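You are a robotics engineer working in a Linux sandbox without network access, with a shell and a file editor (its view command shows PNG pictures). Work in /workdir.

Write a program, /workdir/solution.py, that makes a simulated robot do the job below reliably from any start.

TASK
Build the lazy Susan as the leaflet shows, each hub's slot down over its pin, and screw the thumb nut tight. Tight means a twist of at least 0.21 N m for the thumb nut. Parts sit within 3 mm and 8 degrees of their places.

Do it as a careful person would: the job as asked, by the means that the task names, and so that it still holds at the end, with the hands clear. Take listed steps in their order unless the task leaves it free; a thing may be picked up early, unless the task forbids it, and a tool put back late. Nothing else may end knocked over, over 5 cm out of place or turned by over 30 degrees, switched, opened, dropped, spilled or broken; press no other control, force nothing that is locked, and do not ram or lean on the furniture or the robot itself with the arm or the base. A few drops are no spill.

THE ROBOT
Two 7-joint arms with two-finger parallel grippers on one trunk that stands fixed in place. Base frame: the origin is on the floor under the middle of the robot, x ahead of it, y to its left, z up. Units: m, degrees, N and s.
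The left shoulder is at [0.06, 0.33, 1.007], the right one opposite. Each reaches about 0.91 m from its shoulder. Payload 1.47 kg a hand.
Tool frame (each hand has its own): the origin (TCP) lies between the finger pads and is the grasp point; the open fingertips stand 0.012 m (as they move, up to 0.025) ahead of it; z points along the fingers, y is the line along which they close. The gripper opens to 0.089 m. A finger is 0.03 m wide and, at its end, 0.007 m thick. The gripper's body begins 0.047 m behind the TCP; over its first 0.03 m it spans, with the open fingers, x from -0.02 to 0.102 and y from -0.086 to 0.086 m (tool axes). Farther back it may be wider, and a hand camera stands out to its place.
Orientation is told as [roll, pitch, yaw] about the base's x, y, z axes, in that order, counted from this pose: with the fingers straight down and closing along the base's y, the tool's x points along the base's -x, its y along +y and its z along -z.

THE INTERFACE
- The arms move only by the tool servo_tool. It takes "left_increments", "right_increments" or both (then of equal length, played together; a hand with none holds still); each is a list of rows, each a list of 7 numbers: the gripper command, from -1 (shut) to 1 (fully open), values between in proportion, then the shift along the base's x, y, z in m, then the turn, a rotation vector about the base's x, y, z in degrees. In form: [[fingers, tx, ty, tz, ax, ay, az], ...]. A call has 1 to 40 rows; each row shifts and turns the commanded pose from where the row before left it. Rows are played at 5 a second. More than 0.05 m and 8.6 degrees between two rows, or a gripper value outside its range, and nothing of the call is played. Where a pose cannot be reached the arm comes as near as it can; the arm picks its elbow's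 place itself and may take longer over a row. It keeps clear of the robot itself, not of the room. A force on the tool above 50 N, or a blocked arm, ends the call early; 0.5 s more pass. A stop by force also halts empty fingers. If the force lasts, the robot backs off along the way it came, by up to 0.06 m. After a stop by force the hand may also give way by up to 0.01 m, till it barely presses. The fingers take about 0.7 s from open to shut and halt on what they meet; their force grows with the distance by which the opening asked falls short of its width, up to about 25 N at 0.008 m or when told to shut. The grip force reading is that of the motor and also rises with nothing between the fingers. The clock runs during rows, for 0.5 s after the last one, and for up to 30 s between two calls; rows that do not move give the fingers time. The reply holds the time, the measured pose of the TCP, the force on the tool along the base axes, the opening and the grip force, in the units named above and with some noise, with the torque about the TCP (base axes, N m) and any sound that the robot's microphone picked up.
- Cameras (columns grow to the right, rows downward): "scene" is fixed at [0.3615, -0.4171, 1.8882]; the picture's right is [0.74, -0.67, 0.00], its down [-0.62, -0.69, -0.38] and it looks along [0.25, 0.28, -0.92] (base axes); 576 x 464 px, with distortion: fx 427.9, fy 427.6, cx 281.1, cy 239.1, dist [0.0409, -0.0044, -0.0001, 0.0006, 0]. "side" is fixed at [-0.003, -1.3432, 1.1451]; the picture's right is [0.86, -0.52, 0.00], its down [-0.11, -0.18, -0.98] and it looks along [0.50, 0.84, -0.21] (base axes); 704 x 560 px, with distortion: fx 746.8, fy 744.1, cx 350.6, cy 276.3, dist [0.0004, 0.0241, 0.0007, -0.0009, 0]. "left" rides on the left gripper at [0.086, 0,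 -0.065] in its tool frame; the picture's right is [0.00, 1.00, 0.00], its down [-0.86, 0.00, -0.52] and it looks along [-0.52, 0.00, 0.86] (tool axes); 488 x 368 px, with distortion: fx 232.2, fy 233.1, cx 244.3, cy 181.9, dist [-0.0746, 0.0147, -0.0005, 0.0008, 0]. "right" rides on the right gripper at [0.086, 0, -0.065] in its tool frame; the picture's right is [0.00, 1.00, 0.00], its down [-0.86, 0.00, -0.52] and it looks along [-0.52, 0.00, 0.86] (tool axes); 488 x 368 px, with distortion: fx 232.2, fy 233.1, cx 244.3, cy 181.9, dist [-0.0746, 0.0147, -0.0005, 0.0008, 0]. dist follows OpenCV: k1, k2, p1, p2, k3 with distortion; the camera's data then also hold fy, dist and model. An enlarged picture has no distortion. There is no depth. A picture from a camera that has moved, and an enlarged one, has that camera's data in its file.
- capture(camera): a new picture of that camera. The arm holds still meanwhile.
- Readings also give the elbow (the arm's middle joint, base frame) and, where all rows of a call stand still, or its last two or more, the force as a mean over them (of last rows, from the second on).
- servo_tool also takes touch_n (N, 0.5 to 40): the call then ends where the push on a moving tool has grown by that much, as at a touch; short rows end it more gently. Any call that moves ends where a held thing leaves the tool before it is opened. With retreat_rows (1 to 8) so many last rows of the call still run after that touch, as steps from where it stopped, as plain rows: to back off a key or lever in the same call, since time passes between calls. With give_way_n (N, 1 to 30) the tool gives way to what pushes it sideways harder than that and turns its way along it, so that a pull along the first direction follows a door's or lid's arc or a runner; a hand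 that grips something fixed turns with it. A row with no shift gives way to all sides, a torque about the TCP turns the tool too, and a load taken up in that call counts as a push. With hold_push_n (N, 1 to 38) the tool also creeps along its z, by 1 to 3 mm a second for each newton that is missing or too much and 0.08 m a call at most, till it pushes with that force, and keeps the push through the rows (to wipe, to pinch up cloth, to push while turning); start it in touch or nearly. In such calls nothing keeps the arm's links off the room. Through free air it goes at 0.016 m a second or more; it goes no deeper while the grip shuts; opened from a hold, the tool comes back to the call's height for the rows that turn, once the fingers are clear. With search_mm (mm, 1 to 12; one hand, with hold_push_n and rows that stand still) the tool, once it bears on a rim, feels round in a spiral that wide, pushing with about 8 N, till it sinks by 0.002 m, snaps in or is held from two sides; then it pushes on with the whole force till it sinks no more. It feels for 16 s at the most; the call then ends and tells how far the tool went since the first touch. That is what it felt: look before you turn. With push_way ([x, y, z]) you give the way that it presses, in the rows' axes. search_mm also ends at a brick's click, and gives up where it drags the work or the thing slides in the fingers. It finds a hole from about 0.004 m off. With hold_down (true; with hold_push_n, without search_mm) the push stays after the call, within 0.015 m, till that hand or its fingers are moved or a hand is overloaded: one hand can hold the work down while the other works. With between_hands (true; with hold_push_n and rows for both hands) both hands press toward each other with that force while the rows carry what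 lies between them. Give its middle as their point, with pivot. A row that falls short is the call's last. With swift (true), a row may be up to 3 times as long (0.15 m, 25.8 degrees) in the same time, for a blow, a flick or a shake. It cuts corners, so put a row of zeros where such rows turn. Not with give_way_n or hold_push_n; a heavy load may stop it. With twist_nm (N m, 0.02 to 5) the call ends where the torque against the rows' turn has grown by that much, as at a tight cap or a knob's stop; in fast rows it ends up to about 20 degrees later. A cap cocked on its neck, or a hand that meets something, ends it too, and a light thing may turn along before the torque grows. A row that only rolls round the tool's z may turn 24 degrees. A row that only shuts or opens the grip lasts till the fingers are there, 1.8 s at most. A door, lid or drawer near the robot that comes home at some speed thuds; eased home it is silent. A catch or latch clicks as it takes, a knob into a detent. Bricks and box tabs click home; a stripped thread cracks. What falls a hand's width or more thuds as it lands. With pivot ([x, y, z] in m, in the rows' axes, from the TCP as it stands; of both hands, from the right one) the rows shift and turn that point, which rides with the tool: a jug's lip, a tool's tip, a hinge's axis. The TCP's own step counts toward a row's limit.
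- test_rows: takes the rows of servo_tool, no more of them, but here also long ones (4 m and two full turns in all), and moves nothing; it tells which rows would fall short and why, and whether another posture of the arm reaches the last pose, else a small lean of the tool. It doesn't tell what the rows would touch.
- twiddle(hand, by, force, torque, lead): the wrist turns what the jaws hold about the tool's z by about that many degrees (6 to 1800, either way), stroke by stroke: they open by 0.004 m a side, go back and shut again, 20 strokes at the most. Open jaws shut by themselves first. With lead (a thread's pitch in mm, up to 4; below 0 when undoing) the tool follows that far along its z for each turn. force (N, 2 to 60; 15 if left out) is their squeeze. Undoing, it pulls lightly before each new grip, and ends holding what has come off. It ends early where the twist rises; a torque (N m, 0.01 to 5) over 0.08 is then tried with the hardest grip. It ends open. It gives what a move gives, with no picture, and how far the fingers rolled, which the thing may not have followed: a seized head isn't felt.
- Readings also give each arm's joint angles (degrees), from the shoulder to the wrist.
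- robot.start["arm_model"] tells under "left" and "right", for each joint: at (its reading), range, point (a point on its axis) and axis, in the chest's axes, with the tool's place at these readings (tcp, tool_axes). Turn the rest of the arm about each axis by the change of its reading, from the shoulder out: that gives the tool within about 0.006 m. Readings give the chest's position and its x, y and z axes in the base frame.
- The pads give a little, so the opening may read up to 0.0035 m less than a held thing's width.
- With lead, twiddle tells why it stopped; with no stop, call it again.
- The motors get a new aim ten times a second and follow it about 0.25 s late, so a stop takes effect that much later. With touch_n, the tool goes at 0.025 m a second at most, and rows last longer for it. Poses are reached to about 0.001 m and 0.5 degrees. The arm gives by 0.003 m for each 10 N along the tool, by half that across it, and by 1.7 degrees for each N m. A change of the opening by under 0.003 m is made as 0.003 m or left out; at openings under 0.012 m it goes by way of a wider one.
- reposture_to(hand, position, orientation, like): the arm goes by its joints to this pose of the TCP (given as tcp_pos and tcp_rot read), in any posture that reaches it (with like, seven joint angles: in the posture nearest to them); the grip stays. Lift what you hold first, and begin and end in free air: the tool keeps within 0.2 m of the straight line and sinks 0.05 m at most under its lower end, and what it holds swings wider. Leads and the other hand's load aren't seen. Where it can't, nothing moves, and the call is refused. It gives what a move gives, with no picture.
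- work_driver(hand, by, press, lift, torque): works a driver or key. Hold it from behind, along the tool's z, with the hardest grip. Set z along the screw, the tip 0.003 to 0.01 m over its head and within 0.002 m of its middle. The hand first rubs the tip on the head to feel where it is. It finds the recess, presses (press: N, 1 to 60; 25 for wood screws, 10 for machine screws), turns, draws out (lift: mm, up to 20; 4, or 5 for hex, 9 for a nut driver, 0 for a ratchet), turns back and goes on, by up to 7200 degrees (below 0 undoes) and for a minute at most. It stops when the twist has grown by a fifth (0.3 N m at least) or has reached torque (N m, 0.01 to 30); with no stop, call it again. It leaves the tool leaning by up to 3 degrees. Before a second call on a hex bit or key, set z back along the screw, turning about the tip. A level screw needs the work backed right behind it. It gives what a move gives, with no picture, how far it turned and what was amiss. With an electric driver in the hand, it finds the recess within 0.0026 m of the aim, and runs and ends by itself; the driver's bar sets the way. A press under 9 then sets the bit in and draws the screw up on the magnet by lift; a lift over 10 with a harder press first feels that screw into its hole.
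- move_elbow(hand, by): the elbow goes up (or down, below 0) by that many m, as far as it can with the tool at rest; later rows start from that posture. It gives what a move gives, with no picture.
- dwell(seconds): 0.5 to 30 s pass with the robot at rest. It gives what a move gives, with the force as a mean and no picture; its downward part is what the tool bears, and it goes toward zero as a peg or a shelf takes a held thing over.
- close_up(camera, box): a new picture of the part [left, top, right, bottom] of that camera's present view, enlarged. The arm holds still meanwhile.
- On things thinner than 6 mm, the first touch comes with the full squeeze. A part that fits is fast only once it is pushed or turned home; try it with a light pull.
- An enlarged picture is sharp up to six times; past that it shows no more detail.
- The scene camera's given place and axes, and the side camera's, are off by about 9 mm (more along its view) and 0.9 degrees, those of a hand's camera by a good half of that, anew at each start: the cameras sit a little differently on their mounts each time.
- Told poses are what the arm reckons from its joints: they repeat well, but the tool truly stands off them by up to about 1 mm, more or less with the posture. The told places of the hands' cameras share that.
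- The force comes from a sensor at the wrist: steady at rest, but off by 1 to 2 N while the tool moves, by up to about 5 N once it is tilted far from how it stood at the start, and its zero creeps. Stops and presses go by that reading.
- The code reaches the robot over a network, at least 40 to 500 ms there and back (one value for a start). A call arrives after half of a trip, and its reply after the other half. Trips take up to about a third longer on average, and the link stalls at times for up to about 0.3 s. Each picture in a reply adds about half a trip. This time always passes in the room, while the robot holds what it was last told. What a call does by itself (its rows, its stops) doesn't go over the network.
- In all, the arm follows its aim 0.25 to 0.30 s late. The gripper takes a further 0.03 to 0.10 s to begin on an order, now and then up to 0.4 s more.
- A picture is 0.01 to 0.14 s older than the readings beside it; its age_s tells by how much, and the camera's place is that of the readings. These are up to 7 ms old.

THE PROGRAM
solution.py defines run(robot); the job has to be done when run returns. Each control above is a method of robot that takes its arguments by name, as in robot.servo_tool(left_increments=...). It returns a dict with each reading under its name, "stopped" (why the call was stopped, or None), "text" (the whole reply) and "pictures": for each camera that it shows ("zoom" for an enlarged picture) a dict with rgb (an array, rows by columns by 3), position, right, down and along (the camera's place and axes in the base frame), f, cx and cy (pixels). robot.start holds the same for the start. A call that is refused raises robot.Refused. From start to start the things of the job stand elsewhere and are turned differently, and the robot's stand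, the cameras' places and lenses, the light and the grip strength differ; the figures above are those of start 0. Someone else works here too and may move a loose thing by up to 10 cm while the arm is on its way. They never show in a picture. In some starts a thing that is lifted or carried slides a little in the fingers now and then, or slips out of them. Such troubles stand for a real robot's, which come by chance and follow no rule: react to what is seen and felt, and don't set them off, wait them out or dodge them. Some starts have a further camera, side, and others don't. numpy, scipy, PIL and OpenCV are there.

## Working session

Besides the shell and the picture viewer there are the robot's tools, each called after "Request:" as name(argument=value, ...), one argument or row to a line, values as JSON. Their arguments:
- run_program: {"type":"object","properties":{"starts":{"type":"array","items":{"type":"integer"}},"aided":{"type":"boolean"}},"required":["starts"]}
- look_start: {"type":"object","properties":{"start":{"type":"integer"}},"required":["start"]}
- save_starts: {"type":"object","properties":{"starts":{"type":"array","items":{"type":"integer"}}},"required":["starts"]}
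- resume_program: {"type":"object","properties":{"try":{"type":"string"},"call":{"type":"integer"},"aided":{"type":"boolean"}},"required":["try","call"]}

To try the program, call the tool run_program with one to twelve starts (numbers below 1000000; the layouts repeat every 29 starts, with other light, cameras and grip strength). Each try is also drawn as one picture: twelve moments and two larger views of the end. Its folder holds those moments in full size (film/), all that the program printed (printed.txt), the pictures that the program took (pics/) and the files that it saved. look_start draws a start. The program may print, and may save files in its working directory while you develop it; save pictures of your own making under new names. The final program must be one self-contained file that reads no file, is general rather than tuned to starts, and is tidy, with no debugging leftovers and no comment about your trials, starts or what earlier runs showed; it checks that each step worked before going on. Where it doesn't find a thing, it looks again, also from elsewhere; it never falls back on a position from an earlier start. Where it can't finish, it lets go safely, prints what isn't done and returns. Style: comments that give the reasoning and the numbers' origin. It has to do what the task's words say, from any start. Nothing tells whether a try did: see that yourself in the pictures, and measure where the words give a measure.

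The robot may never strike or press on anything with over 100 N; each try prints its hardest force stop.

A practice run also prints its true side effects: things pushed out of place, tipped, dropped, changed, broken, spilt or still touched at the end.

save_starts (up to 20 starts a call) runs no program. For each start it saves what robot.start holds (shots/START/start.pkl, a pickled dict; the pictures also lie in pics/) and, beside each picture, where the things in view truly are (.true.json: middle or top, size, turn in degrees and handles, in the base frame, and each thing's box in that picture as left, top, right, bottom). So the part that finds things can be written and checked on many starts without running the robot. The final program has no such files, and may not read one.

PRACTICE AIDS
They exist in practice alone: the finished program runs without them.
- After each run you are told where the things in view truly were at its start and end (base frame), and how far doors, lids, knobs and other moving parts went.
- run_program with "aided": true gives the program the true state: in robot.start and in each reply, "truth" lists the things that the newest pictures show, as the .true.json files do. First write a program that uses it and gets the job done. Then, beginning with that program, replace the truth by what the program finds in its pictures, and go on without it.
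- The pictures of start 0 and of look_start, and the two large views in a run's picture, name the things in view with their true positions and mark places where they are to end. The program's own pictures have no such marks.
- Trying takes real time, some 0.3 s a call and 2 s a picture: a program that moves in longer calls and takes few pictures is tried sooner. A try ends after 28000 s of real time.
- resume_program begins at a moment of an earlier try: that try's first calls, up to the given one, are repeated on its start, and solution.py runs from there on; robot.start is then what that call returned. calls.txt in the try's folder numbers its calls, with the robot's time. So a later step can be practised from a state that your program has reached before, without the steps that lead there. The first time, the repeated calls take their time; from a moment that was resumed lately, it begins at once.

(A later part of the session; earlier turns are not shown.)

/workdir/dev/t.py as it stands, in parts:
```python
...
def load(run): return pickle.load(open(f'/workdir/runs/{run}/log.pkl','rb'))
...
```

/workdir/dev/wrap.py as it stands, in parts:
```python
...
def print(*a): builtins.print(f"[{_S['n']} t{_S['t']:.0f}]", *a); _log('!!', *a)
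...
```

```bash
cd /workdir; for r in runs/0[3-6]*_start*; do n=$(grep -c "slipped" $r/printed.txt); if [ $n -gt 0 ]; then echo "$(basename $r): $(grep slipped $r/printed.txt | sed -E 's/.*: the ([a-z]+) slipped.*/\1/' | tr '\n' ' ') | $(grep -E 'built|Stopped' $r/printed.txt | cut -c1-90)"; fi; done; ls -d runs/0[3-6]*_start* | wc -l
```

```text
032_start13: ring  | [247 t448] Stopped: six attempts failed. Not done: fit the lower ring, fit the lower shelf
033_start11: pin  | [240 t442] Stopped: six attempts failed. Not done: fit the upper pin, fit the upper hub, f
033_start13: plate  | [477 t929] The lazy Susan is built.
034_start11: pin hub  | [349 t739] Stopped: ten attempts failed. Not done: fit the upper pin, fit the upper hub, f
034_start15: hub  | [303 t619] Stopped: ten attempts failed. Not done: fit the upper hub, fit the upper ring, 
034_start17: plate nut  | [600 t1171] The lazy Susan is built.
034_start18: pin hub collar pin hub shelf plate nut  | [777 t1694] The lazy Susan is built.
034_start5: collar pin plate  | [678 t1478] Stopped: ten attempts failed. Not done: screw the thumb nut tight.
034_start7: pin ring ring shelf nut  | [889 t1926] Stopped: ten attempts failed. Not done: screw the thumb nut tight.
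037_start19: plate  | [593 t1111] The lazy Susan is built.
040_start25: plate  | [625 t1344] The lazy Susan is built.
040_start26: nut  | [536 t1219] The lazy Susan is built.
043_start0: pole  | [42 t89] Stopped: dev. Not done: stand the pole in the base, fit the lower pin, fit the lo
043_start1: pole  | [43 t85] Stopped: dev. Not done: stand the pole in the base, fit the lower pin, fit the lo
043_start4: pole  | [42 t99] Stopped: dev. Not done: stand the pole in the base, fit the lower pin, fit the lo
043_start5: pole  | [41 t105] Stopped: dev. Not done: stand the pole in the base, fit the lower pin, fit the l
043_start7: pole  | [42 t94] Stopped: dev. Not done: stand the pole in the base, fit the lower pin, fit the lo
045_start99: pin  | [518 t1015] The lazy Susan is built.
055_start113: shelf ring  | [553 t1022] The lazy Susan is built.
059_start105: ring  | 
060_start123: pin  | [539 t1188] The lazy Susan is built.
060_start124: shelf shelf ring  | [554 t1216] The lazy Susan is built.
060_start129: collar  | [543 t1056] The lazy Susan is built.
065_start137: nut  | [619 t1312] The lazy Susan is built.
066_start143: nut  | Stopped: ten attempts failed. Not done: screw the thumb nut tight.
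066_start145: pin shelf collar  | The lazy Susan is built.
066_start146: ring  | The lazy Susan is built.
066_start147: pin  | The lazy Susan is built.
066_start150: pin collar  | The lazy Susan is built.
134
```

```bash
cd /workdir; ls runs/066_start150/film; python3 - <<'E'
from PIL import Image
import glob
fs=sorted(glob.glob('runs/066_start150/film/*.png'))
print([Image.open(f).size for f in fs[:2]])
ims=[Image.open(f).convert('RGB') for f in fs[5:11]]
w,h=ims[0].size
M=Image.new('RGB',(3*420,2*360))
for i,im in enumerate(ims):
    M.paste(im.crop((int(w*.28),int(h*.2),int(w*.28)+int(w*.45),int(h*.2)+int(w*.45*360/420))).resize((420,360),Image.LANCZOS),((i%3)*420,(i//3)*360))
M.save('/tmp/f150.png')
E
```

```text
00_0s.png
01_43s.png
02_97s.png
03_138s.png
04_228s.png
05_317s.png
06_485s.png
07_669s.png
08_828s.png
09_973s.png
10_1202s.png
11_1337s.png
[(640, 400), (640, 400)]
```

View /tmp/f150.png

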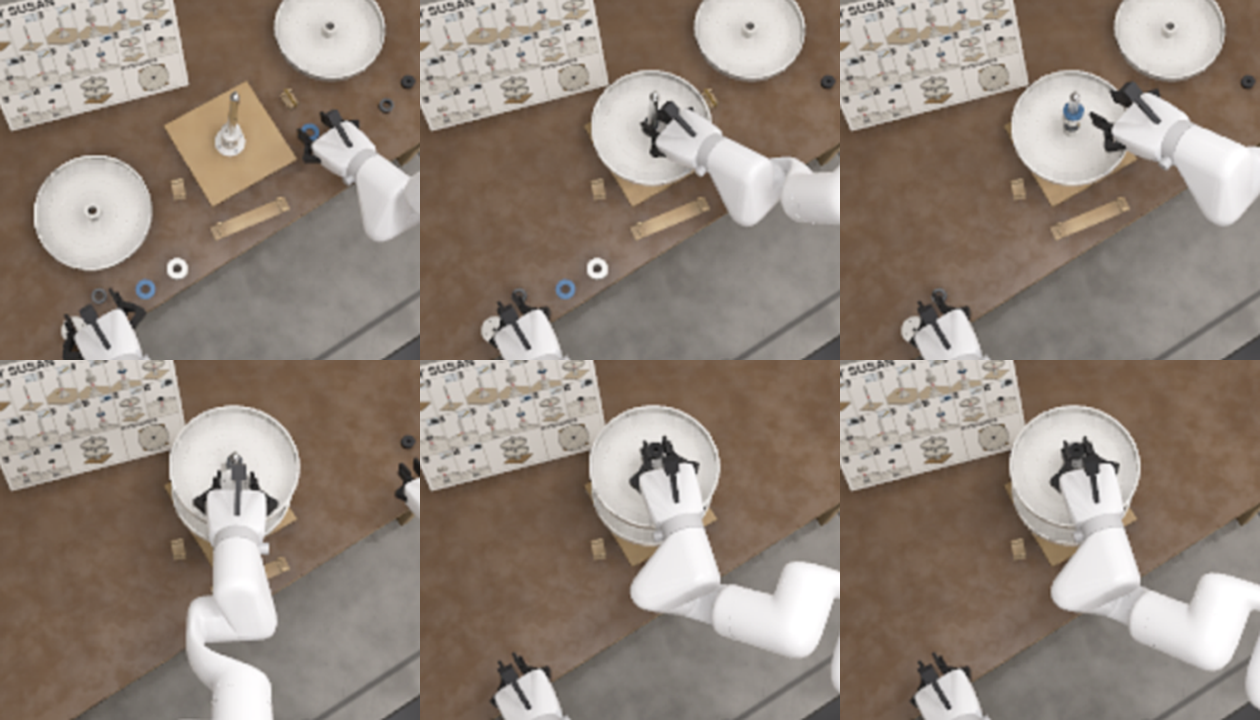

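```bash
cd /workdir; python3 - <<'E'
import json,glob,numpy as np
from PIL import Image
c=[]
for f in sorted(glob.glob('runs/066_start150/pics/*.json')):
    d=json.load(open(f)); p=np.array(d['position']); a=np.array(d['along'])
    t=np.array([0.735,-0.117,0.863])-p
    if t@a>0.05 and np.linalg.norm(t)<0.4 and 'zoom' not in f:
        u=d['f']*(t@np.array(d['right']))/(t@a)+d['cx']; v=d['f']*(t@np.array(d['down']))/(t@a)+d['cy']
        if 20<u<470 and 10<v<350: c.append((f,round(u),round(v),np.round(p,2)))
for x in c[-14:]: print(x)
E
python3 - <<'E'
import glob,re,collections,numpy as np
S=collections.defaultdict(list)
for r in sorted(glob.glob('/workdir/runs/06[05]_start*')):
    for l in open(r+'/log.txt'):
        m=re.match(r'\s*~ (\w+) .*?(hub|ring|shelf|collar|plate|nut)? -> .* (-?[\d.]+)\)\s*$',l)
        if m: S[m[1]+' '+(m[2] or '')].append((float(m[3]),r[-3:]))
for k,v in sorted(S.items()):
    v.sort(); print(k,len(v),'med',v[len(v)//2][0],'low',v[:5])
E
```

```text
('runs/066_start150/pics/014_right.json', 137, 13, array([ 0.51, -0.26,  1.  ]))
('runs/066_start150/pics/018_right.json', 248, 74, array([ 0.65, -0.14,  0.93]))
('runs/066_start150/pics/021_right.json', 187, 176, array([ 0.66, -0.16,  1.  ]))
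('runs/066_start150/pics/023_right.json', 324, 55, array([ 0.61, -0.14,  0.94]))
('runs/066_start150/pics/027_left.json', 246, 86, array([ 0.67, -0.07,  0.93]))
('runs/066_start150/pics/030_left.json', 303, 182, array([ 0.71, -0.04,  1.  ]))
('runs/066_start150/pics/032_left.json', 168, 63, array([ 0.61, -0.11,  0.94]))
('runs/066_start150/pics/093_left.json', 334, 44, array([0.63, 0.11, 1.  ]))
('runs/066_start150/pics/401_left.json', 304, 12, array([0.58, 0.13, 1.  ]))
calibrate_on_base  44 med 0.917 low [(0.852, '138'), (0.868, '137'), (0.869, '139'), (0.872, '125'), (0.875, '121')]
locate_base  134 med 0.937 low [(0.748, '137'), (0.755, '133'), (0.779, '137'), (0.812, '129'), (0.824, '128')]
locate_held collar 44 med 0.98 low [(0.882, '137'), (0.902, '122'), (0.902, '135'), (0.918, '141'), (0.92, '137')]
locate_held hub 44 med 0.88 low [(0.76, '123'), (0.78, '135'), (0.784, '129'), (0.784, '133'), (0.792, '122')]
locate_held nut 22 med 0.918 low [(0.808, '122'), (0.816, '141'), (0.824, '138'), (0.824, '139'), (0.827, '127')]
locate_held plate 22 med 0.906 low [(0.815, '121'), (0.833, '122'), (0.833, '134'), (0.833, '135'), (0.842, '137')]
locate_held ring 44 med 1.0 low [(0.808, '122'), (0.891, '134'), (0.893, '138'), (0.909, '124'), (0.944, '134')]
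locate_held shelf 44 med 0.917 low [(0.812, '131'), (0.816, '124'), (0.816, '139'), (0.833, '121'), (0.851, '123')]
locate_lying collar 92 med 0.875 low [(0.064, '137'), (0.696, '131'), (0.7, '121'), (0.7, '127'), (0.7, '132')]
locate_lying hub 92 med 1.0 low [(0.1, '123'), (0.165, '131'), (0.963, '137'), (0.975, '133'), (0.988, '120')]
locate_lying nut 46 med 0.8 low [(0.738, '137'), (0.75, '137'), (0.75, '140'), (0.759, '120'), (0.762, '121')]
locate_lying plate 46 med 1.0 low [(0.063, '126'), (0.925, '127'), (0.975, '137'), (0.988, '121'), (0.988, '125')]
locate_lying ring 90 med 0.95 low [(0.766, '132'), (0.838, '120'), (0.838, '122'), (0.849, '131'), (0.85, '123')]
locate_lying shelf 92 med 0.975 low [(0.85, '137'), (0.875, '121'), (0.887, '122'), (0.887, '132'), (0.9, '126')]
locate_lying_pin  45 med 0.929 low [(0.732, '125'), (0.774, '130'), (0.81, '126'), (0.821, '138'), (0.845, '120')]
locate_notch  46 med 0.423 low [(0.35, '134'), (0.377, '131'), (0.378, '123'), (0.381, '130'), (0.382, '140')]
locate_pin_at_hole  94 med 0.882 low [(0.679, '140'), (0.727, '132'), (0.735, '124'), (0.75, '129'), (0.758, '138')]
locate_pin_in_hole  93 med 0.857 low [(0.5, '136'), (0.571, '131'), (0.607, '134'), (0.667, '135'), (0.679, '120')]
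locate_pole_top  222 med 0.947 low [(0.783, '136'), (0.813, '122'), (0.826, '123'), (0.826, '140'), (0.84, '135')]
locate_tang  25 med 0.817 low [(0.143, '132'), (0.583, '122'), (0.704, '126'), (0.732, '135'), (0.739, '134')]
```

```bash
cd /workdir; grep -n "locate_pin_in_hole" runs/065_start136/log.txt runs/065_start131/log.txt runs/065_start134/log.txt | cut -c1-250; grep -n "def locate_pin_in_hole" -B2 -A32 src/30_locate.py; python3 - <<'E'
from PIL import Image
im=Image.open('runs/066_start150/film/07_669s.png').convert('RGB'); 
a=im.crop((300,110,400,200)).resize((600,540),Image.LANCZOS)
b=Image.open('runs/066_start150/pics/401_left.png').convert('RGB')
M=Image.new('RGB',(1100,540)); M.paste(a,(0,0)); M.paste(b,(605,0)); M.save('/tmp/c.png')
E
```

```text
runs/065_start136/log.txt:85:  ~ locate_pin_in_hole (V82 V83)  -> ([ 0.7735 -0.11    0.8024] [ 0.7514 -0.1085  0.8008] R[ 2.5 84.5 -2.7] 0.750)
runs/065_start136/log.txt:94:  ~ locate_pin_in_hole (V92)  -> ([ 0.7737 -0.1099  0.8025] [ 0.7738 -0.1098  0.8022] R[ 3.2 89.9 -3.2] 0.879)
runs/065_start136/log.txt:225:  ~ locate_pin_in_hole (V217 V218)  -> ([ 0.7736 -0.1095  0.9179] [ 0.7514 -0.1092  0.9163] R[-1.7 84.4  1.9] 0.500)
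runs/065_start136/log.txt:234:  ~ locate_pin_in_hole (V227)  -> ([ 0.7735 -0.1088  0.9175] [ 0.7729 -0.1087  0.9171] R[ 3.3 90.  -3.3] 0.970)
runs/065_start131/log.txt:86:  ~ locate_pin_in_hole (V83 V84)  -> ([ 0.7655 -0.097   0.8025] [ 0.7444 -0.0935  0.8012] R[ 7.1 85.5 -7.6] 0.939)
runs/065_start131/log.txt:95:  ~ locate_pin_in_hole (V93)  -> ([ 0.7648 -0.0971  0.8022] [ 0.7641 -0.097   0.8018] R[ 7.3 90.1 -7.2] 0.879)
runs/065_start131/log.txt:233:  ~ locate_pin_in_hole (V225 V226)  -> ([ 0.7647 -0.0969  0.9178] [ 0.7427 -0.0948  0.9163] R[ 2.1 84.8 -2.3] 0.571)
runs/065_start131/log.txt:243:  ~ locate_pin_in_hole (V236)  -> ([ 0.7644 -0.0968  0.9173] [ 0.7634 -0.0968  0.9169] R[ 7.9 90.2 -7.8] 1.000)
runs/065_start134/log.txt:87:  ~ locate_pin_in_hole (V84 V85)  -> ([ 0.7824 -0.0953  0.8019] [ 0.7611 -0.0993  0.8005] R[-8.6 84.9  9.4] 0.750)
runs/065_start134/log.txt:97:  ~ locate_pin_in_hole (V95)  -> ([ 0.7834 -0.0961  0.8019] [ 0.7834 -0.0962  0.8015] R[-6.9 89.8  6.9] 0.821)
runs/065_start134/log.txt:239:  ~ locate_pin_in_hole (V231 V232)  -> ([ 0.7821 -0.0956  0.9177] [ 0.7554 -0.0998  0.9145] R[-6.3 80.9  7.3] 0.607)
runs/065_start134/log.txt:249:  ~ locate_pin_in_hole (V242)  -> ([ 0.783  -0.0956  0.9171] [ 0.783  -0.0958  0.9165] R[-6.3 91.1  6.1] 0.848)
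211-
212-
213:def locate_pin_in_hole(views, hole, yaw, depth):
214-    """A pin that sticks in its hole by about depth. It hangs askew as far as its play lets it.
215-    Returns the hole's middle, the pin's middle and axes, and the least share."""
216-    def pin(x):
217-        mouth = x[:3] - POLE_R * heading(yaw) + (PIN_R - HOLE_R) * UP
218-        axes = pin_axes(x[4], x[5])
219-        return mouth + (x[3] - PIN_HALF) * axes[:, 2], axes
220-
221-    def model(x, v):
222-        eye = yawed(-yaw) @ (v.eye - x[:3])
223-        pole = placed(join(flanks(eye, POLE_R, 0.004, 0.02, 12), hole_outline(0, eye)[:, 3:12]), x[:3], yawed(yaw))
224-        shaft = pin_shaft(*pin(x), v.eye, -0.019, PIN_HALF - x[3] - 0.0015)
225-        return [pole, pin_end(*pin(x), v.eye, -1), pin_end(*pin(x), v.eye, 1) if depth > PIN_THROUGH else shaft]
226-
227-    # The hole is 0.8 mm wider than the pin, and its mouth is chamfered.
228-    hanging = 0.0012 / depth if depth < PIN_HALF else 0
229-    starts = [[*hole, depth + more, np.radians(yaw + skew), hanging] for more in (0, -0.004, 0.004) for skew in (0, -4, 4)]
230-    x, shares = locate(views, model, starts, [0.001, 0.001, 0.0005, 0.004, 0.05, 0.05], 0.004, 0.0003, drift=0.0015)
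231-    return x[:3], *pin(x), shares.min()
232-
233-
234-def tang_outline(eye):
235-    """The tang's edges that show, and the shoulder's, in the pole's frame."""
236-    (b, a), (sx, sy) = TANG_HALF, np.sign(eye[:2])
237-    corners = [(sx, 1), (sx, -1), (-sx if abs(eye[1]) > 0.35 * abs(eye[0]) else sx, sy)]
238-    parts = [segment([i * b, j * a, 0.002 - TANG_LENGTH], [i * b, j * a, -0.004], 12) for i, j in corners]
239-    parts.append(segment([sx * b, -0.85 * a, -TANG_LENGTH], [sx * b, 0.85 * a, -TANG_LENGTH], 14))
240-    return join(*parts, arc(POLE_R, 0, 14, np.arctan2(eye[1], eye[0]), 1.3))
241-
242-
243-def lying_axes(yaw):
244-    """The pole's axes as it is laid out, with its stud towards yaw (radians) and its tang on edge."""
245-    return rotation(yaw * UP) @ np.array([[0, 0, 1], [-1, 0, 0], [0, -1, 0]])
```

View /tmp/c.png

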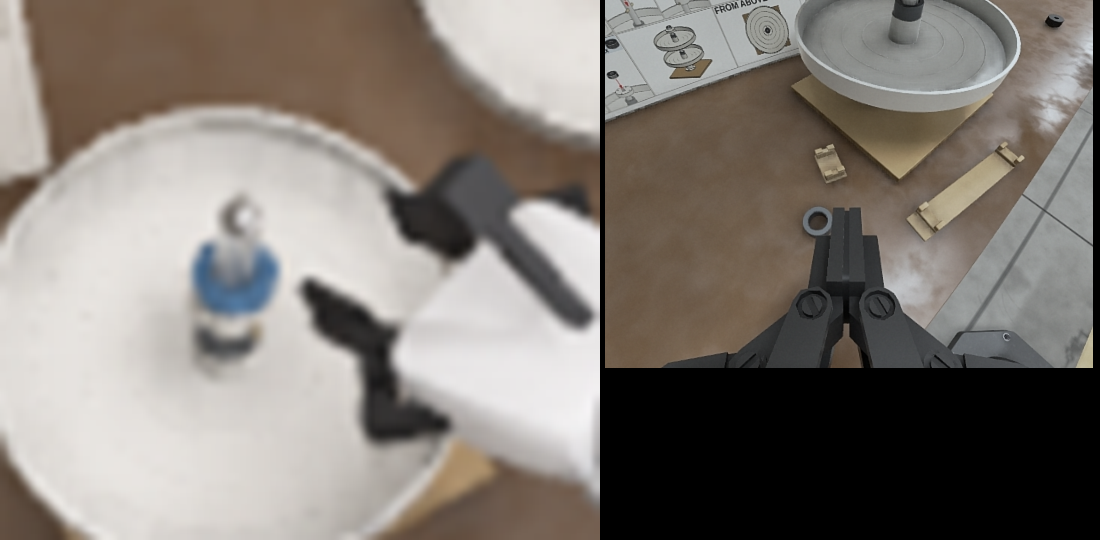

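```bash
cd /workdir; cat dev/wrap.py; cat src/20_view.py; ls -t dev/*.py | head; 
```

```text
# ================= development wrapper (not part of the final program)
import builtins, pickle, traceback, time as _time, warnings
warnings.simplefilter('ignore')
np.set_printoptions(precision=4, suppress=True, linewidth=220)
_LOG = open('log.txt', 'w'); _REC = open('rec.pkl', 'wb'); _S = dict(n=0, t=0, T={})
def _log(*a): builtins.print(*a, file=_LOG, flush=True)
def print(*a): builtins.print(f"[{_S['n']} t{_S['t']:.0f}]", *a); _log('!!', *a)
def _rec(x): pickle.dump(x, _REC); _REC.flush()
def _short(x):
    if isinstance(x, View): return f'V{x.n}'
    if isinstance(x, np.ndarray): return 'R' + str(turn_of(x).round(1)) if x.shape == (3, 3) else str(x)
    if isinstance(x, (float, np.floating)): return f'{x:.3f}'
    if isinstance(x, (list, tuple)): return '(' + ' '.join(_short(y) for y in x) + ')'
    return str(x)
def _pack(x):
    if isinstance(x, View): return dict(view=x.n, opening=x.opening, mount=x.mount0)
    return [_pack(y) for y in x] if isinstance(x, list) else x
_vinit = View.__init__
def _vi(self, picture, opening, mount):
    _vinit(self, picture, opening, mount); self.n = picture.get('n'); self.mount0 = mount
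View.__init__ = _vi
def _wrap(name):
    f = globals()[name]
    def g(*a, **k):
        packed = [_pack(x) for x in a]; r = f(*a, **k)
        _rec(dict(fit=name, args=packed, kw=k, out=r, T=dict(_S['T']), n=_S['n']))
        _log('  ~', name, _short(a[0]), a[1] if isinstance(a[1], str) else '', '->', _short(r)); return r
    globals()[name] = g
for _n in [n for n in list(globals()) if n.startswith(('locate_', 'calibrate_on_base'))]: _wrap(_n)
_upd = Bench.update
def _u(self, view, *a, **k):
    r = _upd(self, view, *a, **k); _log('  ~ map', view.n, ' '.join(f'{t.kind}({t.place[0]:.3f},{t.place[1]:.3f};{t.score:.2f})' for t in r)); return r
Bench.update = _u
class _Robot:
    def __init__(s, r): s.r = r; s.start = r.start; s.Refused = r.Refused; s.note(r.start)
    def note(s, r):
        for t in r.get('truth', []):
            for k in [k for k, o in _S['T'].items() if o['name'] == t['name'] and (t['name'] in ('carousel base', 'carousel pole', 'pole rest', 'pivot plate', 'thumb nut') or np.linalg.norm(np.subtract(o['centre'], t['centre'])) < 0.004)]: del _S['T'][k]
            _S['T'][(t['name'], _S['n'], tuple(t['centre']))] = t
    def __getattr__(s, name):
        def call(**k):
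            try: r = getattr(s.r, name)(**k)
            except s.Refused as e: _log('REFUSED', name, e); raise
            _S['n'] += 1; _S['t'] = r.get('time', _S['t']); s.note(r)
            for cam, p in r.get('pictures', {}).items():
                p['n'] = _S['n']; q = dict(p); q['rgb'] = cv2.imencode('.png', p['rgb'])[1]; q['cam'] = k.get('camera'); q['truth'] = r.get('truth'); _rec(dict(pic=q))
                if r.get('truth') and cam == 'zoom':
                    c = np.array(p['position']); d = np.array(p['along'])
                    near = sorted([t for t in r['truth'] if 'rest' not in t['name']], key=lambda t: np.linalg.norm(t['centre'] - c - 0.12 * d))[:2]
                    _log(_S['n'], 'zoom', k['camera'][0], ' '.join(f"{t['name'].split()[-1]}{t['centre']}y{t['yaw']:.0f}t{t['tilt']}" for t in near))
            h = k.get('hand') or ('left' if 'left_increments' in k else 'right')
            if h + '_tcp_pos' in r and name not in ('capture', 'close_up'):
                R = Rotation.from_euler('xyz', r[h + '_tcp_rot'], degrees=True).as_matrix() @ FINGERS_DOWN
                ex = [l[:110] for l in r['text'].split('\n') if l and not l.startswith(('left_', 'right_', 'time', 'chest')) and 'stops so far' not in l and 'joints allow' not in l]
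                _log(_S['n'], f"t{r['time']:.0f}", name[:4], h[0], len(k.get(h + '_increments', [])), np.array(r[h + '_tcp_pos']), f'az{azimuth(R[:, 2]):.0f}', 'F', r[h + '_ft_force'], 'M', r[h + '_moment'][2], 'o', r[h + '_opening'],
                     np.round(r[h + '_joint angles']).astype(int), 'touch' if 'touch_n' in k else '', ex or '')
            return r
        return call
_att = Job.attempt
def _a(self, name, step):
    if STOP and STOP in name: raise Unfinished('dev stop')
    _log('==', name); _att(self, name, step)
Job.attempt = _a
_run = run
def run(robot):
    try: _run(_Robot(robot))
    except Exception: builtins.print(traceback.format_exc()[-900:]); _log(traceback.format_exc())
    builtins.print(f"calls {_S['n']} time {_S['t']:.0f} cpu {_time.process_time():.0f}")
# ---- injected drops
import random as _random
DROP = {}
_play = Hand.play
def _p(self, poses, settle=2, **o):
    job = _S.get('job')
    if self.load and not o and len(poses) > 3 and _S.get('drop') and _S['step'].endswith(self.load.kind + _S['tail']) and not job.on_pole and not job.pin_depth:
        at = [t + a @ self.load.place for t, a in poses]
        ks = [k for k, p in enumerate(at) if 0.03 < p[2] - job.bench.floor_under(p) < _S['high']]
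        if ks and (_random.random() < 0.75 if len(poses) > 5 else _random.random() < 0.15):
            k = _random.choice(ks); _S['drop'] -= 1
            rows = [[-1 if i < k else 2 * (self.load.width + 0.02) / FULL_OPENING - 1, *(b - a), *turn_of(B @ A.T)] for i, ((a, A), (b, B)) in enumerate(zip([self.pose] + poses, poses))][:k + 2]
            print(f'INJECT {self.load.kind} at {at[k].round(3)} over {at[k][2] - job.bench.floor_under(at[k]):.2f}')
            self.robot.servo_tool(**{self.side + '_increments': np.array(rows, float).tolist()})
            return _play(self, [], 4)
    _play(self, poses, settle, **o)
Hand.play = _p
_att2 = Job.attempt
def _a2(self, name, step):
    kind = [k for k in DROP if k in name.replace('in the base', '')]
    _S.update(job=self, step=name, tail=' in the base' if 'pole' in name else ' tight' if 'nut' in name else '', high=_random.choice([0.12, 0.12, 0.2]), drop=int(bool(kind) and _random.random() < DROP[kind[0]]))
    _att2(self, name, step)
Job.attempt = _a2
_feel_foot = Job.feel_foot
def _ff(self, hand, kind, seat):
    r = _feel_foot(self, hand, kind, seat); _log(f'  ~ over {kind} {r * 1e3:.1f}'); return r
Job.feel_foot = _ff
_look = Hand.look
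def _lk(self, *a):
    b, n = self.tcp, _S['n']; r = _look(self, *a)
    if _S['n'] > n + 1: _log(f'  ~ moved {np.linalg.norm(self.tcp - b) * 1e3:.1f} in {_S["n"] - n}')
    return r
Hand.look = _lk

# ---------------------------------------------------------------- pictures

def edge_field(image, sigma):
    """Each pixel's edge direction as (cos, sin) of the doubled angle, so that light on dark counts like
    dark on light. Its length nears 1 from a step of some 10 grey levels on, whatever the exposure."""
    smooth = cv2.GaussianBlur(image, (0, 0), sigma)
    gx, gy = (cv2.Sobel(smooth, cv2.CV_32F, dx, 1 - dx, scale=sigma / 8) for dx in (1, 0))
    xx, yy, xy = (gx * gx).mean(2), (gy * gy).mean(2), (gx * gy).mean(2)
    return np.array([xx - yy, 2 * xy]) / (xx + yy + 2.5 ** 2)


Edges = namedtuple("Edges", "pixels across weight visible")


class View:
    """One picture of a hand's camera, with the tool's pose and the fingers' opening at that moment.

    mount is what the camera's given data are off by: shift and turn in tool axes, and focal scale.
    """

    def __init__(self, picture, opening, mount):
        self.image = picture["rgb"].astype(np.float32)
        self.smooth = cv2.GaussianBlur(self.image, (0, 0), 0.8)
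        self.size = np.array(self.image.shape[1::-1])
        self.given_focal = np.array([picture["f"], picture.get("fy", picture["f"])])
        self.centre = np.array([picture["cx"], picture["cy"]]) - 0.5   # given from the first pixel's corner
        self.lens = np.array(picture.get("dist", np.zeros(5)), float)
        u, _, v = np.linalg.svd(np.array([picture["right"], picture["down"], picture["along"]], float))
        self.tool_axes = (u @ v).T @ CAMERA_AXES
        self.tcp = np.array(picture["position"]) - self.tool_axes @ CAMERA_AT
        self.opening = opening
        self.fields = {}
        self.set_mount(mount)
        self.clear = np.pad(np.ones(self.size[::-1] - 6, np.uint8), 3)
        self.hide_finger(self, 1)
        self.hide_finger(self, -1)

    def set_mount(self, mount):
        self.eye = self.tcp + self.tool_axes @ (CAMERA_AT + mount[:3])
        self.axes = CAMERA_AXES @ rotation(mount[3:6]).T @ self.tool_axes.T
        self.focal = self.given_focal * (1 + mount[6])

    def project(self, points):
        q = (np.asarray(points) - self.eye) @ self.axes.T
        depth = np.maximum(q[..., 2], 1e-3)
        x, y = q[..., 0] / depth, q[..., 1] / depth
        k1, k2, p1, p2, k3 = self.lens
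        r2 = x * x + y * y
        k = 1 + r2 * (k1 + r2 * (k2 + r2 * k3))
        bent = [x * k + 2 * p1 * x * y + p2 * (r2 + 2 * x * x), y * k + p1 * (r2 + 2 * y * y) + 2 * p2 * x * y]
        return np.stack(bent, -1) * self.focal + self.centre

    def pixels(self, length, point):
        """How many pixels a length spans at that point."""
        return length * self.focal[0] / max((point - self.eye) @ self.axes[2], 0.01)

    def behind(self, point, z):
        """The place at the height z that is seen where point is."""
        return self.eye + (point - self.eye) * (z - self.eye[2]) / (point[2] - self.eye[2])

    def hide(self, corners):
        """Mark where a convex body is in the picture, so that its edges are not taken for a part's."""
        pixels = np.clip(self.project(corners), -5000, 5000)
        cv2.fillConvexPoly(self.clear, cv2.convexHull(pixels.round().astype(np.int32)), 0)

    def hide_finger(self, owner, side):
        """owner is a view of the hand to which the finger belongs."""
        tip, w = fingertip(owner.opening), owner.opening / 2
        for half, section in FINGER_BLOCKS:
            corners = np.array([[x, side * (w + y), tip + z] for x in (half, -half) for y, z in section])
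            self.hide(corners @ owner.tool_axes.T + owner.tcp)

    def lookup(self, array, pixels):
        index = np.clip(pixels.round(), 0, self.size - 1).astype(int)
        return array[..., index[..., 1], index[..., 0]]

    def colours(self, pixels):
        flat = np.clip(pixels, -9, 9999).astype(np.float32).reshape(len(pixels), -1, 2)
        found = cv2.remap(self.smooth, flat[..., 0], flat[..., 1], cv2.INTER_LINEAR, borderMode=cv2.BORDER_REPLICATE)
        return found.reshape(*pixels.shape[:-1], 3)

    def table_colour(self):
        """Most things are greyer than the brown table, and the tan board is brighter."""
        points = np.stack(np.meshgrid(*np.linspace(AREA[0], AREA[1], 120).T, [TABLE]), -1).reshape(-1, 3)
        rays, pixels = points - self.eye, self.project(points)
        seen = (rays @ self.axes[2] > 0.5 * np.linalg.norm(rays, axis=1)) & (self.lookup(self.clear, pixels) > 0)
        colours = self.colours(pixels[seen]) + 1 if seen.sum() > 20 else self.smooth.reshape(-1, 3) + 1
        redness = colours[:, 0] / colours[:, 2]
        brown = colours[redness >= 0.8 * np.percentile(redness, 80)]
        return np.median(brown[brown.sum(1) <= np.percentile(brown.sum(1), 60)], 0)

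    def trace(self, outline):
        """An outline's pixels, and the unit vectors along it in the picture."""
        pixels = self.project(outline[0])
        along = self.project(outline[0] + 1e-4 * outline[1]) - pixels
        return pixels, along / (np.linalg.norm(along, axis=1)[:, None] + 1e-12)

    def search(self, outline, reach, step):
        """Slide an outline over the picture, by up to reach in steps of step (both in m at its
        distance): the best shift in pixels, and its score, which is near 1 where edges run along
        all that is seen of it and near 0 on mere texture."""
        stride = max(1, round(self.pixels(step, outline[0].mean(0))))
        if stride not in self.fields:
            self.fields[stride] = edge_field(self.image, max(0.8, 0.7 * stride))
        steps = max(1, round(self.pixels(reach, outline[0].mean(0)) / stride))
        shifts = np.mgrid[-steps:steps + 1, -steps:steps + 1].reshape(2, -1).T
        pixels, along = self.trace(outline)
        wanted = np.array([along[:, 1] ** 2 - along[:, 0] ** 2, -2 * along[:, 0] * along[:, 1]])
        moved = pixels + stride * shifts[:, None]
        clear = self.lookup(self.clear, moved)
        scores = ((self.lookup(self.fields[stride], moved) * wanted[:, None]).sum(0) * clear).sum(1)
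        # Of two like matches the nearer one wins.
        scores *= (1 - 0.1 * (shifts ** 2).sum(1) / steps ** 2) / np.maximum(clear.sum(1), 0.6 * len(pixels))
        return stride * shifts[scores.argmax()], scores.max()

    def edges(self, outline, reach, shift=0):
        """For each point of an outline, the nearest clear edge within reach pixels across it."""
        pixels, along = self.trace(outline)
        pixels = pixels + shift
        across = np.c_[along[:, 1], -along[:, 0]]
        offsets = np.arange(-reach - 1.5, reach + 1.51, 0.5)
        patch = (pixels[:, None, None] + offsets[:, None, None] * across[:, None, None]
                 + np.arange(-2, 3)[:, None] * along[:, None, None])
        profile = self.colours(patch).mean(2)
        slope = np.linalg.norm(profile[:, 2:] - profile[:, :-2], axis=2)
        before, here, after, offsets = slope[:, :-2], slope[:, 1:-1], slope[:, 2:], offsets[2:-2]
        merit = ((here >= after) & (here > before)) * np.minimum(here, 25)
        merit = merit * np.exp(-0.5 * (offsets / (0.8 * reach + 0.5)) ** 2)
        best = (np.arange(len(pixels)), merit.argmax(1))
        a, b, c = before[best], here[best], after[best]
        found = pixels + across * (offsets[best[1]] + 0.25 * (a - c) / np.minimum(a - 2 * b + c, -1e-6))[:, None]
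        visible = self.lookup(self.clear, pixels) * self.lookup(self.clear, found)
        return Edges(found, across, visible * (merit[best] > 1.5) * np.minimum(b / 8, 1), visible)


def locate(views, model, starts, spread, reach, step=0.0007, drift=0.0):
    """Adjust a model's numbers till its outlines, model(numbers, view), lie on the edges in all views.

    Of the starts the one is taken whose outlines are best found within reach (m); spread tells how far
    each number may be from it, and drift how far the later views' places may be off against the first's.
    Returns the numbers and, for each outline, the least share of it that has an edge in a view.
    """
    tried = [[view.search(outline, reach, step) for view in views for outline in model(np.array(start, float), view)]
             for start in starts]
    best = int(np.argmax([sum(score for _, score in found) for found in tried]))
    start, n = np.array(starts[best], float), len(spread)
    shifts, change = [shift for shift, _ in tried[best]], np.zeros(n + 3 * (len(views) - 1))

    def outlines(change):
        offsets = np.r_[0, 0, 0, drift * change[n:]].reshape(-1, 3)
        return ((view, placed(outline, offset)) for view, offset in zip(views, offsets)
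                for outline in model(start + change[:n] * spread, view))

    def misfits(change):
        return np.concatenate([((view.project(outline[0]) - e.pixels) * e.across).sum(1)
                               for (view, outline), e in zip(outlines(change), edges)])

    for band in (5, 5, 3, 2, 2):
        edges = [view.edges(outline, band, shift) for (view, outline), shift in zip(outlines(change), shifts)]
        weight = np.concatenate([e.weight for e in edges]) ** 2
        misfit = misfits(change)
        slopes = np.array([(misfits(change + 0.01 * one) - misfit) / 0.01 for one in np.eye(len(change))]).T
        before = change
        # Least squares in which far edges count less and less: some belong to reflections or other
        # things. Neighbouring points err alike, so the start is given the weight of four of them.
        for noise in (20, 5, 2, 1, 1) if np.any(shifts) else [band / 4] * 4:
            trusted = slopes.T * weight / (noise ** 2 + (misfit + slopes @ (change - before)) ** 2)
            prior = 4 / max(noise, 1) ** 2 * np.eye(len(change))
            change = np.linalg.solve(trusted @ slopes + prior, trusted @ (slopes @ before - misfit))
        shifts = np.zeros((len(shifts), 2))
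    fits = np.split((np.abs(misfits(change)) < 1.5) & (weight > 0.06), np.cumsum([len(e.weight) for e in edges])[:-1])
    shares = [fit.sum() / max(e.visible.sum(), 0.5 * len(fit)) for fit, e in zip(fits, edges)]
    return start + change[:n] * spread, np.reshape(shares, (len(views), -1)).min(0)

dev/bias.py
dev/k9.py
dev/p6.py
dev/p5.py
dev/u2.py
dev/u1.py
dev/h1.py
dev/q13.py
dev/q12.py
dev/k4.py
```

```bash
cd /workdir; cat dev/vis.py; cat dev/q13.py; sed -n 135,212p src/30_locate.py
```

```text
import numpy as np, cv2, pickle
from scipy.spatial.transform import Rotation as Rot
from scipy.optimize import least_squares
np.set_printoptions(precision=4,suppress=True,linewidth=200)
def rotv(v):
    a=np.linalg.norm(v)
    if a<1e-12: return np.eye(3)
    k=np.asarray(v)/a; K=np.array([[0,-k[2],k[1]],[k[2],0,-k[0]],[-k[1],k[0],0]])
    return np.eye(3)+np.sin(a)*K+(1-np.cos(a))*K@K
CAM_AT=np.array([0.086,0,-0.065])
_s,_c=0.5168,0.8561
CAM_AX=np.array([[0,1,0],[-_c,0,-_s],[-_s,0,_c]])   # rows right, down, along in tool axes
class View:
    def __init__(s,pic,mount=None):
        s.pic=pic; s.rgb=pic['rgb']; s.img=cv2.GaussianBlur(pic['rgb'].astype(np.float32),(0,0),0.8)
        s.f=np.array([pic['f'],pic.get('fy',pic['f'])]); s.c=np.array([pic['cx'],pic['cy']])
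        s.dist=np.array(pic.get('dist',np.zeros(5)),float)
        s.pos=np.array(pic['position'],float); A=np.array([pic['right'],pic['down'],pic['along']],float)
        u,_,v=np.linalg.svd(A); s.ax=u@v
        s.R=s.ax.T@CAM_AX; s.p=s.pos-s.R@CAM_AT
        if mount is not None: s.mount(mount)
    def mount(s,m):
        s.pos=s.p+s.R@(CAM_AT+m[:3]); s.ax=CAM_AX@rotv(m[3:6]).T@s.R.T
    def project(s,P):
        q=(np.asarray(P)-s.pos)@s.ax.T; xy=q[...,:2]/q[...,2:]
        x,y=xy[...,0],xy[...,1]; r2=x*x+y*y; k1,k2,p1,p2,k3=s.dist
        k=1+r2*(k1+r2*(k2+r2*k3))
        return np.stack([x*k+2*p1*x*y+p2*(r2+2*x*x),y*k+p1*(r2+2*y*y)+2*p2*x*y],-1)*s.f+s.c
    def sample(s,uv):
        uv=uv.astype(np.float32); sh=uv.shape[:-1]
        return cv2.remap(s.img,uv[...,0].reshape(sh[0],-1),uv[...,1].reshape(sh[0],-1),cv2.INTER_LINEAR,borderMode=cv2.BORDER_REPLICATE).reshape(*sh,3)
    def edges(s,P,T,reach):
        uv=s.project(P); t=s.project(P+1e-4*T)-uv; t/=np.linalg.norm(t,axis=1)[:,None]+1e-12
        n=np.c_[t[:,1],-t[:,0]]
        off=np.arange(-reach-1.5,reach+1.51,0.5)
        g=uv[:,None,None]+off[None,:,None,None]*n[:,None,None]+np.arange(-2,2.1,1)[None,None,:,None]*t[:,None,None]
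        prof=s.sample(g).mean(2); d=np.linalg.norm(prof[:,2:]-prof[:,:-2],axis=2); o=off[1:-1]
        pk=(d[:,1:-1]>=d[:,2:])&(d[:,1:-1]>d[:,:-2])
        sc=pk*np.minimum(d[:,1:-1],25)*np.exp(-0.5*(o[1:-1]/(0.8*reach+0.5))**2)
        i=sc.argmax(1)+1; r=np.arange(len(P)); a,b,c=d[r,i-1],d[r,i],d[r,i+1]
        x=o[i]+0.25*(a-c)/np.minimum(a-2*b+c,-1e-6)
        H,W=s.img.shape[:2]
        ok=(sc.max(1)>2)&(uv[:,0]>3)&(uv[:,0]<W-4)&(uv[:,1]>3)&(uv[:,1]<H-4)
        return uv+x[:,None]*n,n,ok*np.minimum(b/10,1)
def circle(c,r,n=60,R=np.eye(3)):
    a=(np.arange(n)+0.5)*2*np.pi/n; z=np.zeros(n)
    return c+r*np.c_[np.cos(a),np.sin(a),z]@R.T, np.c_[-np.sin(a),np.cos(a),z]@R.T
def seg(a,b,n=10):
    a,b=np.array(a,float),np.array(b,float); t=((np.arange(n)+0.5)/n)[:,None]
    return a+t*(b-a),np.tile((b-a)/np.linalg.norm(b-a),(n,1))
def join(*parts): return np.vstack([p[0] for p in parts]),np.vstack([p[1] for p in parts])
def fit(views,model,x0,reaches=(12,6,3,2),prior=None,scale=None):
    # model(x,view)->(P,T); may change the view's mount
    x=np.array(x0,float)
    for reach in reaches:
        obs=[v.edges(*model(x,v),reach) for v in views]
        def res(x):
            r=[w*((v.project(model(x,v)[0])-e)*n).sum(1) for v,(e,n,w) in zip(views,obs)]
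            if prior is not None: r.append(prior(x))
            return np.concatenate(r)
        sol=least_squares(res,x,loss='cauchy',f_scale=max(0.4,reach/5),x_scale=scale if scale is not None else 1e-3,max_nfev=15)
        x=sol.x
    out=[]
    for v,(e,n,w) in zip(views,obs):
        r=((v.project(model(x,v)[0])-e)*n).sum(1); out.append((np.mean((np.abs(r)<1)&(w>0.3)),np.median(np.abs(r[w>0.3])) if (w>0.3).any() else 9))
    return x,np.array(out)
def draw(v,P,im=None,col=(0,255,0),S=2):
    if im is None: im=cv2.resize(v.rgb,None,fx=S,fy=S,interpolation=cv2.INTER_CUBIC)
    for u in v.project(P):
        if np.all(np.abs(u)<5000): cv2.circle(im,(int((u[0]+.5)*S*16-8),int((u[1]+.5)*S*16-8)),20,col,-1,cv2.LINE_AA,4)
    return im
def sheet(ims,cols,path,w=None):
    w=w or ims[0].shape[1]; h=int(w*0.76)
    ims=[cv2.resize(i,(w,h),interpolation=cv2.INTER_AREA) for i in ims]
    while len(ims)%cols: ims.append(ims[0]*0)
    cv2.imwrite(path,np.vstack([np.hstack(ims[r:r+cols]) for r in range(0,len(ims),cols)])[:,:,::-1])
def unit(v): return np.asarray(v,float)/np.linalg.norm(v)
def flanks(eye,c,R,r,z0,z1,n=20):
    e=R.T@(eye-c); a=np.arctan2(e[1],e[0]); d=np.arccos(r/np.hypot(e[0],e[1]))
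    return join(*[seg(c+R@[r*np.cos(t),r*np.sin(t),z0],c+R@[r*np.cos(t),r*np.sin(t),z1],n) for t in(a-d,a+d)])
def arc(c,R,r,z,a0,a1,n=20):
    a=np.linspace(a0,a1,n); o=np.zeros(n)
    return c+np.c_[r*np.cos(a),r*np.sin(a),o+z]@R.T,np.c_[-np.sin(a),np.cos(a),o]@R.T
def socket(c,yaw,a=0.00974,b=0.00442,r=0.0189):
    R=rotv([0,0,yaw]); q=[c+R@[sx*b,sy*a,0] for sx,sy in((1,1),(-1,1),(-1,-1),(1,-1))]
    return join(*[seg(q[i]*.9+q[(i+1)%4]*.1,q[(i+1)%4]*.9+q[i]*.1,12) for i in range(4)],circle(c,r,40))
from t import *
import os
out=[];ims=[]
for run in ('033_start0','033_start3','034_start17','037_start1','037_start22','037_start24','037_start4','037_start8','036_start11'):
    R=Rec(run)
    f=[f for f in R.of('locate_pole_top') if not f['args'][2]][-1]
    v,top=R.args(f)[:2]; x0,s=locate_pole_top(v,top,False)
    def model(x,v):
        d=join(*[placed(arc(x[4],0.012+x[6],16),x[5]*heading(np.degrees(x[3])+a)) for a in (0,90,180,270)])
        return [placed(d,x[:3]),placed(stud_outline(v.eye-x[:3]),x[:3]),placed(arc(0.0269,0.0117,40),x[:3])]
    x,sh=locate([v],model,[[*x0,np.radians(y),0.002,0.02,0] for y in range(0,90,3)],[0.002,0.002,0.002,0.05,0.001,0.001,0.001],0.001,0.0005)
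    print(run,(x[4:]*1e3).round(2),((x[:3]-x0)*1e3).round(1),sh.round(2))
    im=draw(v,*model(x,v),S=2); c=v.project(x[:3]+0.012*UP).astype(int)*2; ims.append(im[max(c[1]-240,0):c[1]+240,c[0]-280:c[0]+280])
sheet(ims[3:9],3,w=480,h=410)


def pin_axes(yaw, rise):
    """Axes with z along a pin, from its tail to its tip (radians)."""
    return rotation(yaw * UP) @ rotation([0, np.pi / 2 - rise, 0])


def pin_shaft(middle, axes, eye, back, front):
    return placed(flanks(axes.T @ (eye - middle), PIN_R, back, front, 14), middle, axes)


def pin_end(middle, axes, eye, end):
    """The pin's tail (end = -1) or tip (1), which is bevelled by 0.9 mm."""
    eye, z = axes.T @ (eye - middle), end * PIN_HALF
    faces_eye = (eye[2] - z) * end > 0
    rim = arc(PIN_R - 0.0009, z, 14, np.arctan2(eye[1], eye[0]) + np.pi * faces_eye, 1.2)
    return placed(join(flanks(eye, PIN_R, 0.76 * z, 0.95 * z, 7), rim), middle, axes)


def lying_pin_outline(x, view):
    pin = x[:3], pin_axes(*x[3:]), view.eye
    return [join(pin_end(*pin, -1), pin_shaft(*pin, -0.0235, 0.0235), pin_end(*pin, 1))]


def locate_lying_pin(views, middle, yaw):
    """A pin that may lie at any height and lean on something, from two sides or more. The first picture
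    tells the lines of sight to its ends, and the others how far along them the ends are.
    Returns its middle and axes, and the least share."""
    starts = [[*middle, np.radians(yaw + more), 0] for more in np.arange(-12, 13, 2)]
    x, _ = locate(views[:1], lying_pin_outline, starts, [0.01, 0.01, 0.01, 0.05, 0.001], 0.012, 0.0005)
    starts = []
    for lean in np.arange(-0.012, 0.013, 0.002):
        tail, tip = (views[0].behind(x[:3] + end * PIN_HALF * pin_axes(x[3], 0)[:, 2], x[2] + end * lean) for end in (-1, 1))
        starts.append([*(tail + tip) / 2, np.radians(azimuth(tip - tail)), np.arcsin(unit(tip - tail)[2])])
    x, shares = locate(views, lying_pin_outline, starts, [0.01, 0.01, 0.01, 0.05, 0.1], 0.01, 0.0005, drift=0.0002)
    # A slope is seen only to 4 degrees.
    return x[:3], pin_axes(x[3], x[4] * (abs(np.degrees(x[4])) > 4)), shares.min()


def relocate_pin(view, middle, axes):
    """The same from one picture, with the pin's height and slope known."""
    start = [*middle, np.radians(azimuth(axes[:, 2])), np.arcsin(axes[2, 2])]
    x, (share,) = locate([view], lying_pin_outline, [start], [0.01, 0.01, 0.0003, 0.05, 0.001], 0.006, 0.0005)
    return x[:3], pin_axes(*x[3:]), share


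def hole_outline(height, eye):
    """The mouth of a cross hole on the eye's side, in the pole's frame."""
    a = np.linspace(0, 2 * np.pi, 28, endpoint=False)
    y, z = HOLE_R * np.cos(a), HOLE_R * np.sin(a)
    x = np.sign(eye[0]) * np.sqrt(POLE_R ** 2 - y * y)
    directions = np.c_[y * z / x, -z, y]
    return np.array([np.c_[x, y, z + height], directions / np.linalg.norm(directions, axis=1)[:, None]])


def pole_at_hole(centre, yaw, eye):
    axes = rotation(yaw * UP)
    eye = axes.T @ (eye - centre)
    return placed(join(hole_outline(0, eye), flanks(eye, POLE_R, -0.012, 0.02, 14)), centre, axes)


def locate_pin_at_hole(own, other, hole, yaw, middle, axes):
    """A held pin and the hole before it, seen by the holding hand and by the other one.
    Returns the hole's middle and yaw, the pin's middle and axes, and the lesser share."""
    def pin(x):
        return middle + own.tool_axes @ x[4:7], rotation(own.tool_axes @ x[7:]) @ axes

    def model(x, v):
        held = join(pin_shaft(*pin(x), v.eye, -0.0065, 0.0235), pin_end(*pin(x), v.eye, 1))
        return [pole_at_hole(x[:3], x[3], v.eye), held]

    other.hide_finger(own, np.sign((other.eye - own.tcp) @ own.tool_axes[:, 1]))
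    starts = [np.r_[hole, np.radians(yaw), 0, 0, 0, 0, np.radians(tip), 0] for tip in (0, -5, 5, -10, 10, -16, 16)]
    x, shares = locate([own, other], model, starts, [0.003, 0.003, 0.001, 0.03, 0.004, 0.0004, 0.004, 0.004, 0.06, 0.004],
                       0.006, 0.0003, drift=0.0015)
    return x[:3], np.degrees(x[3]), *pin(x), shares.min()
```

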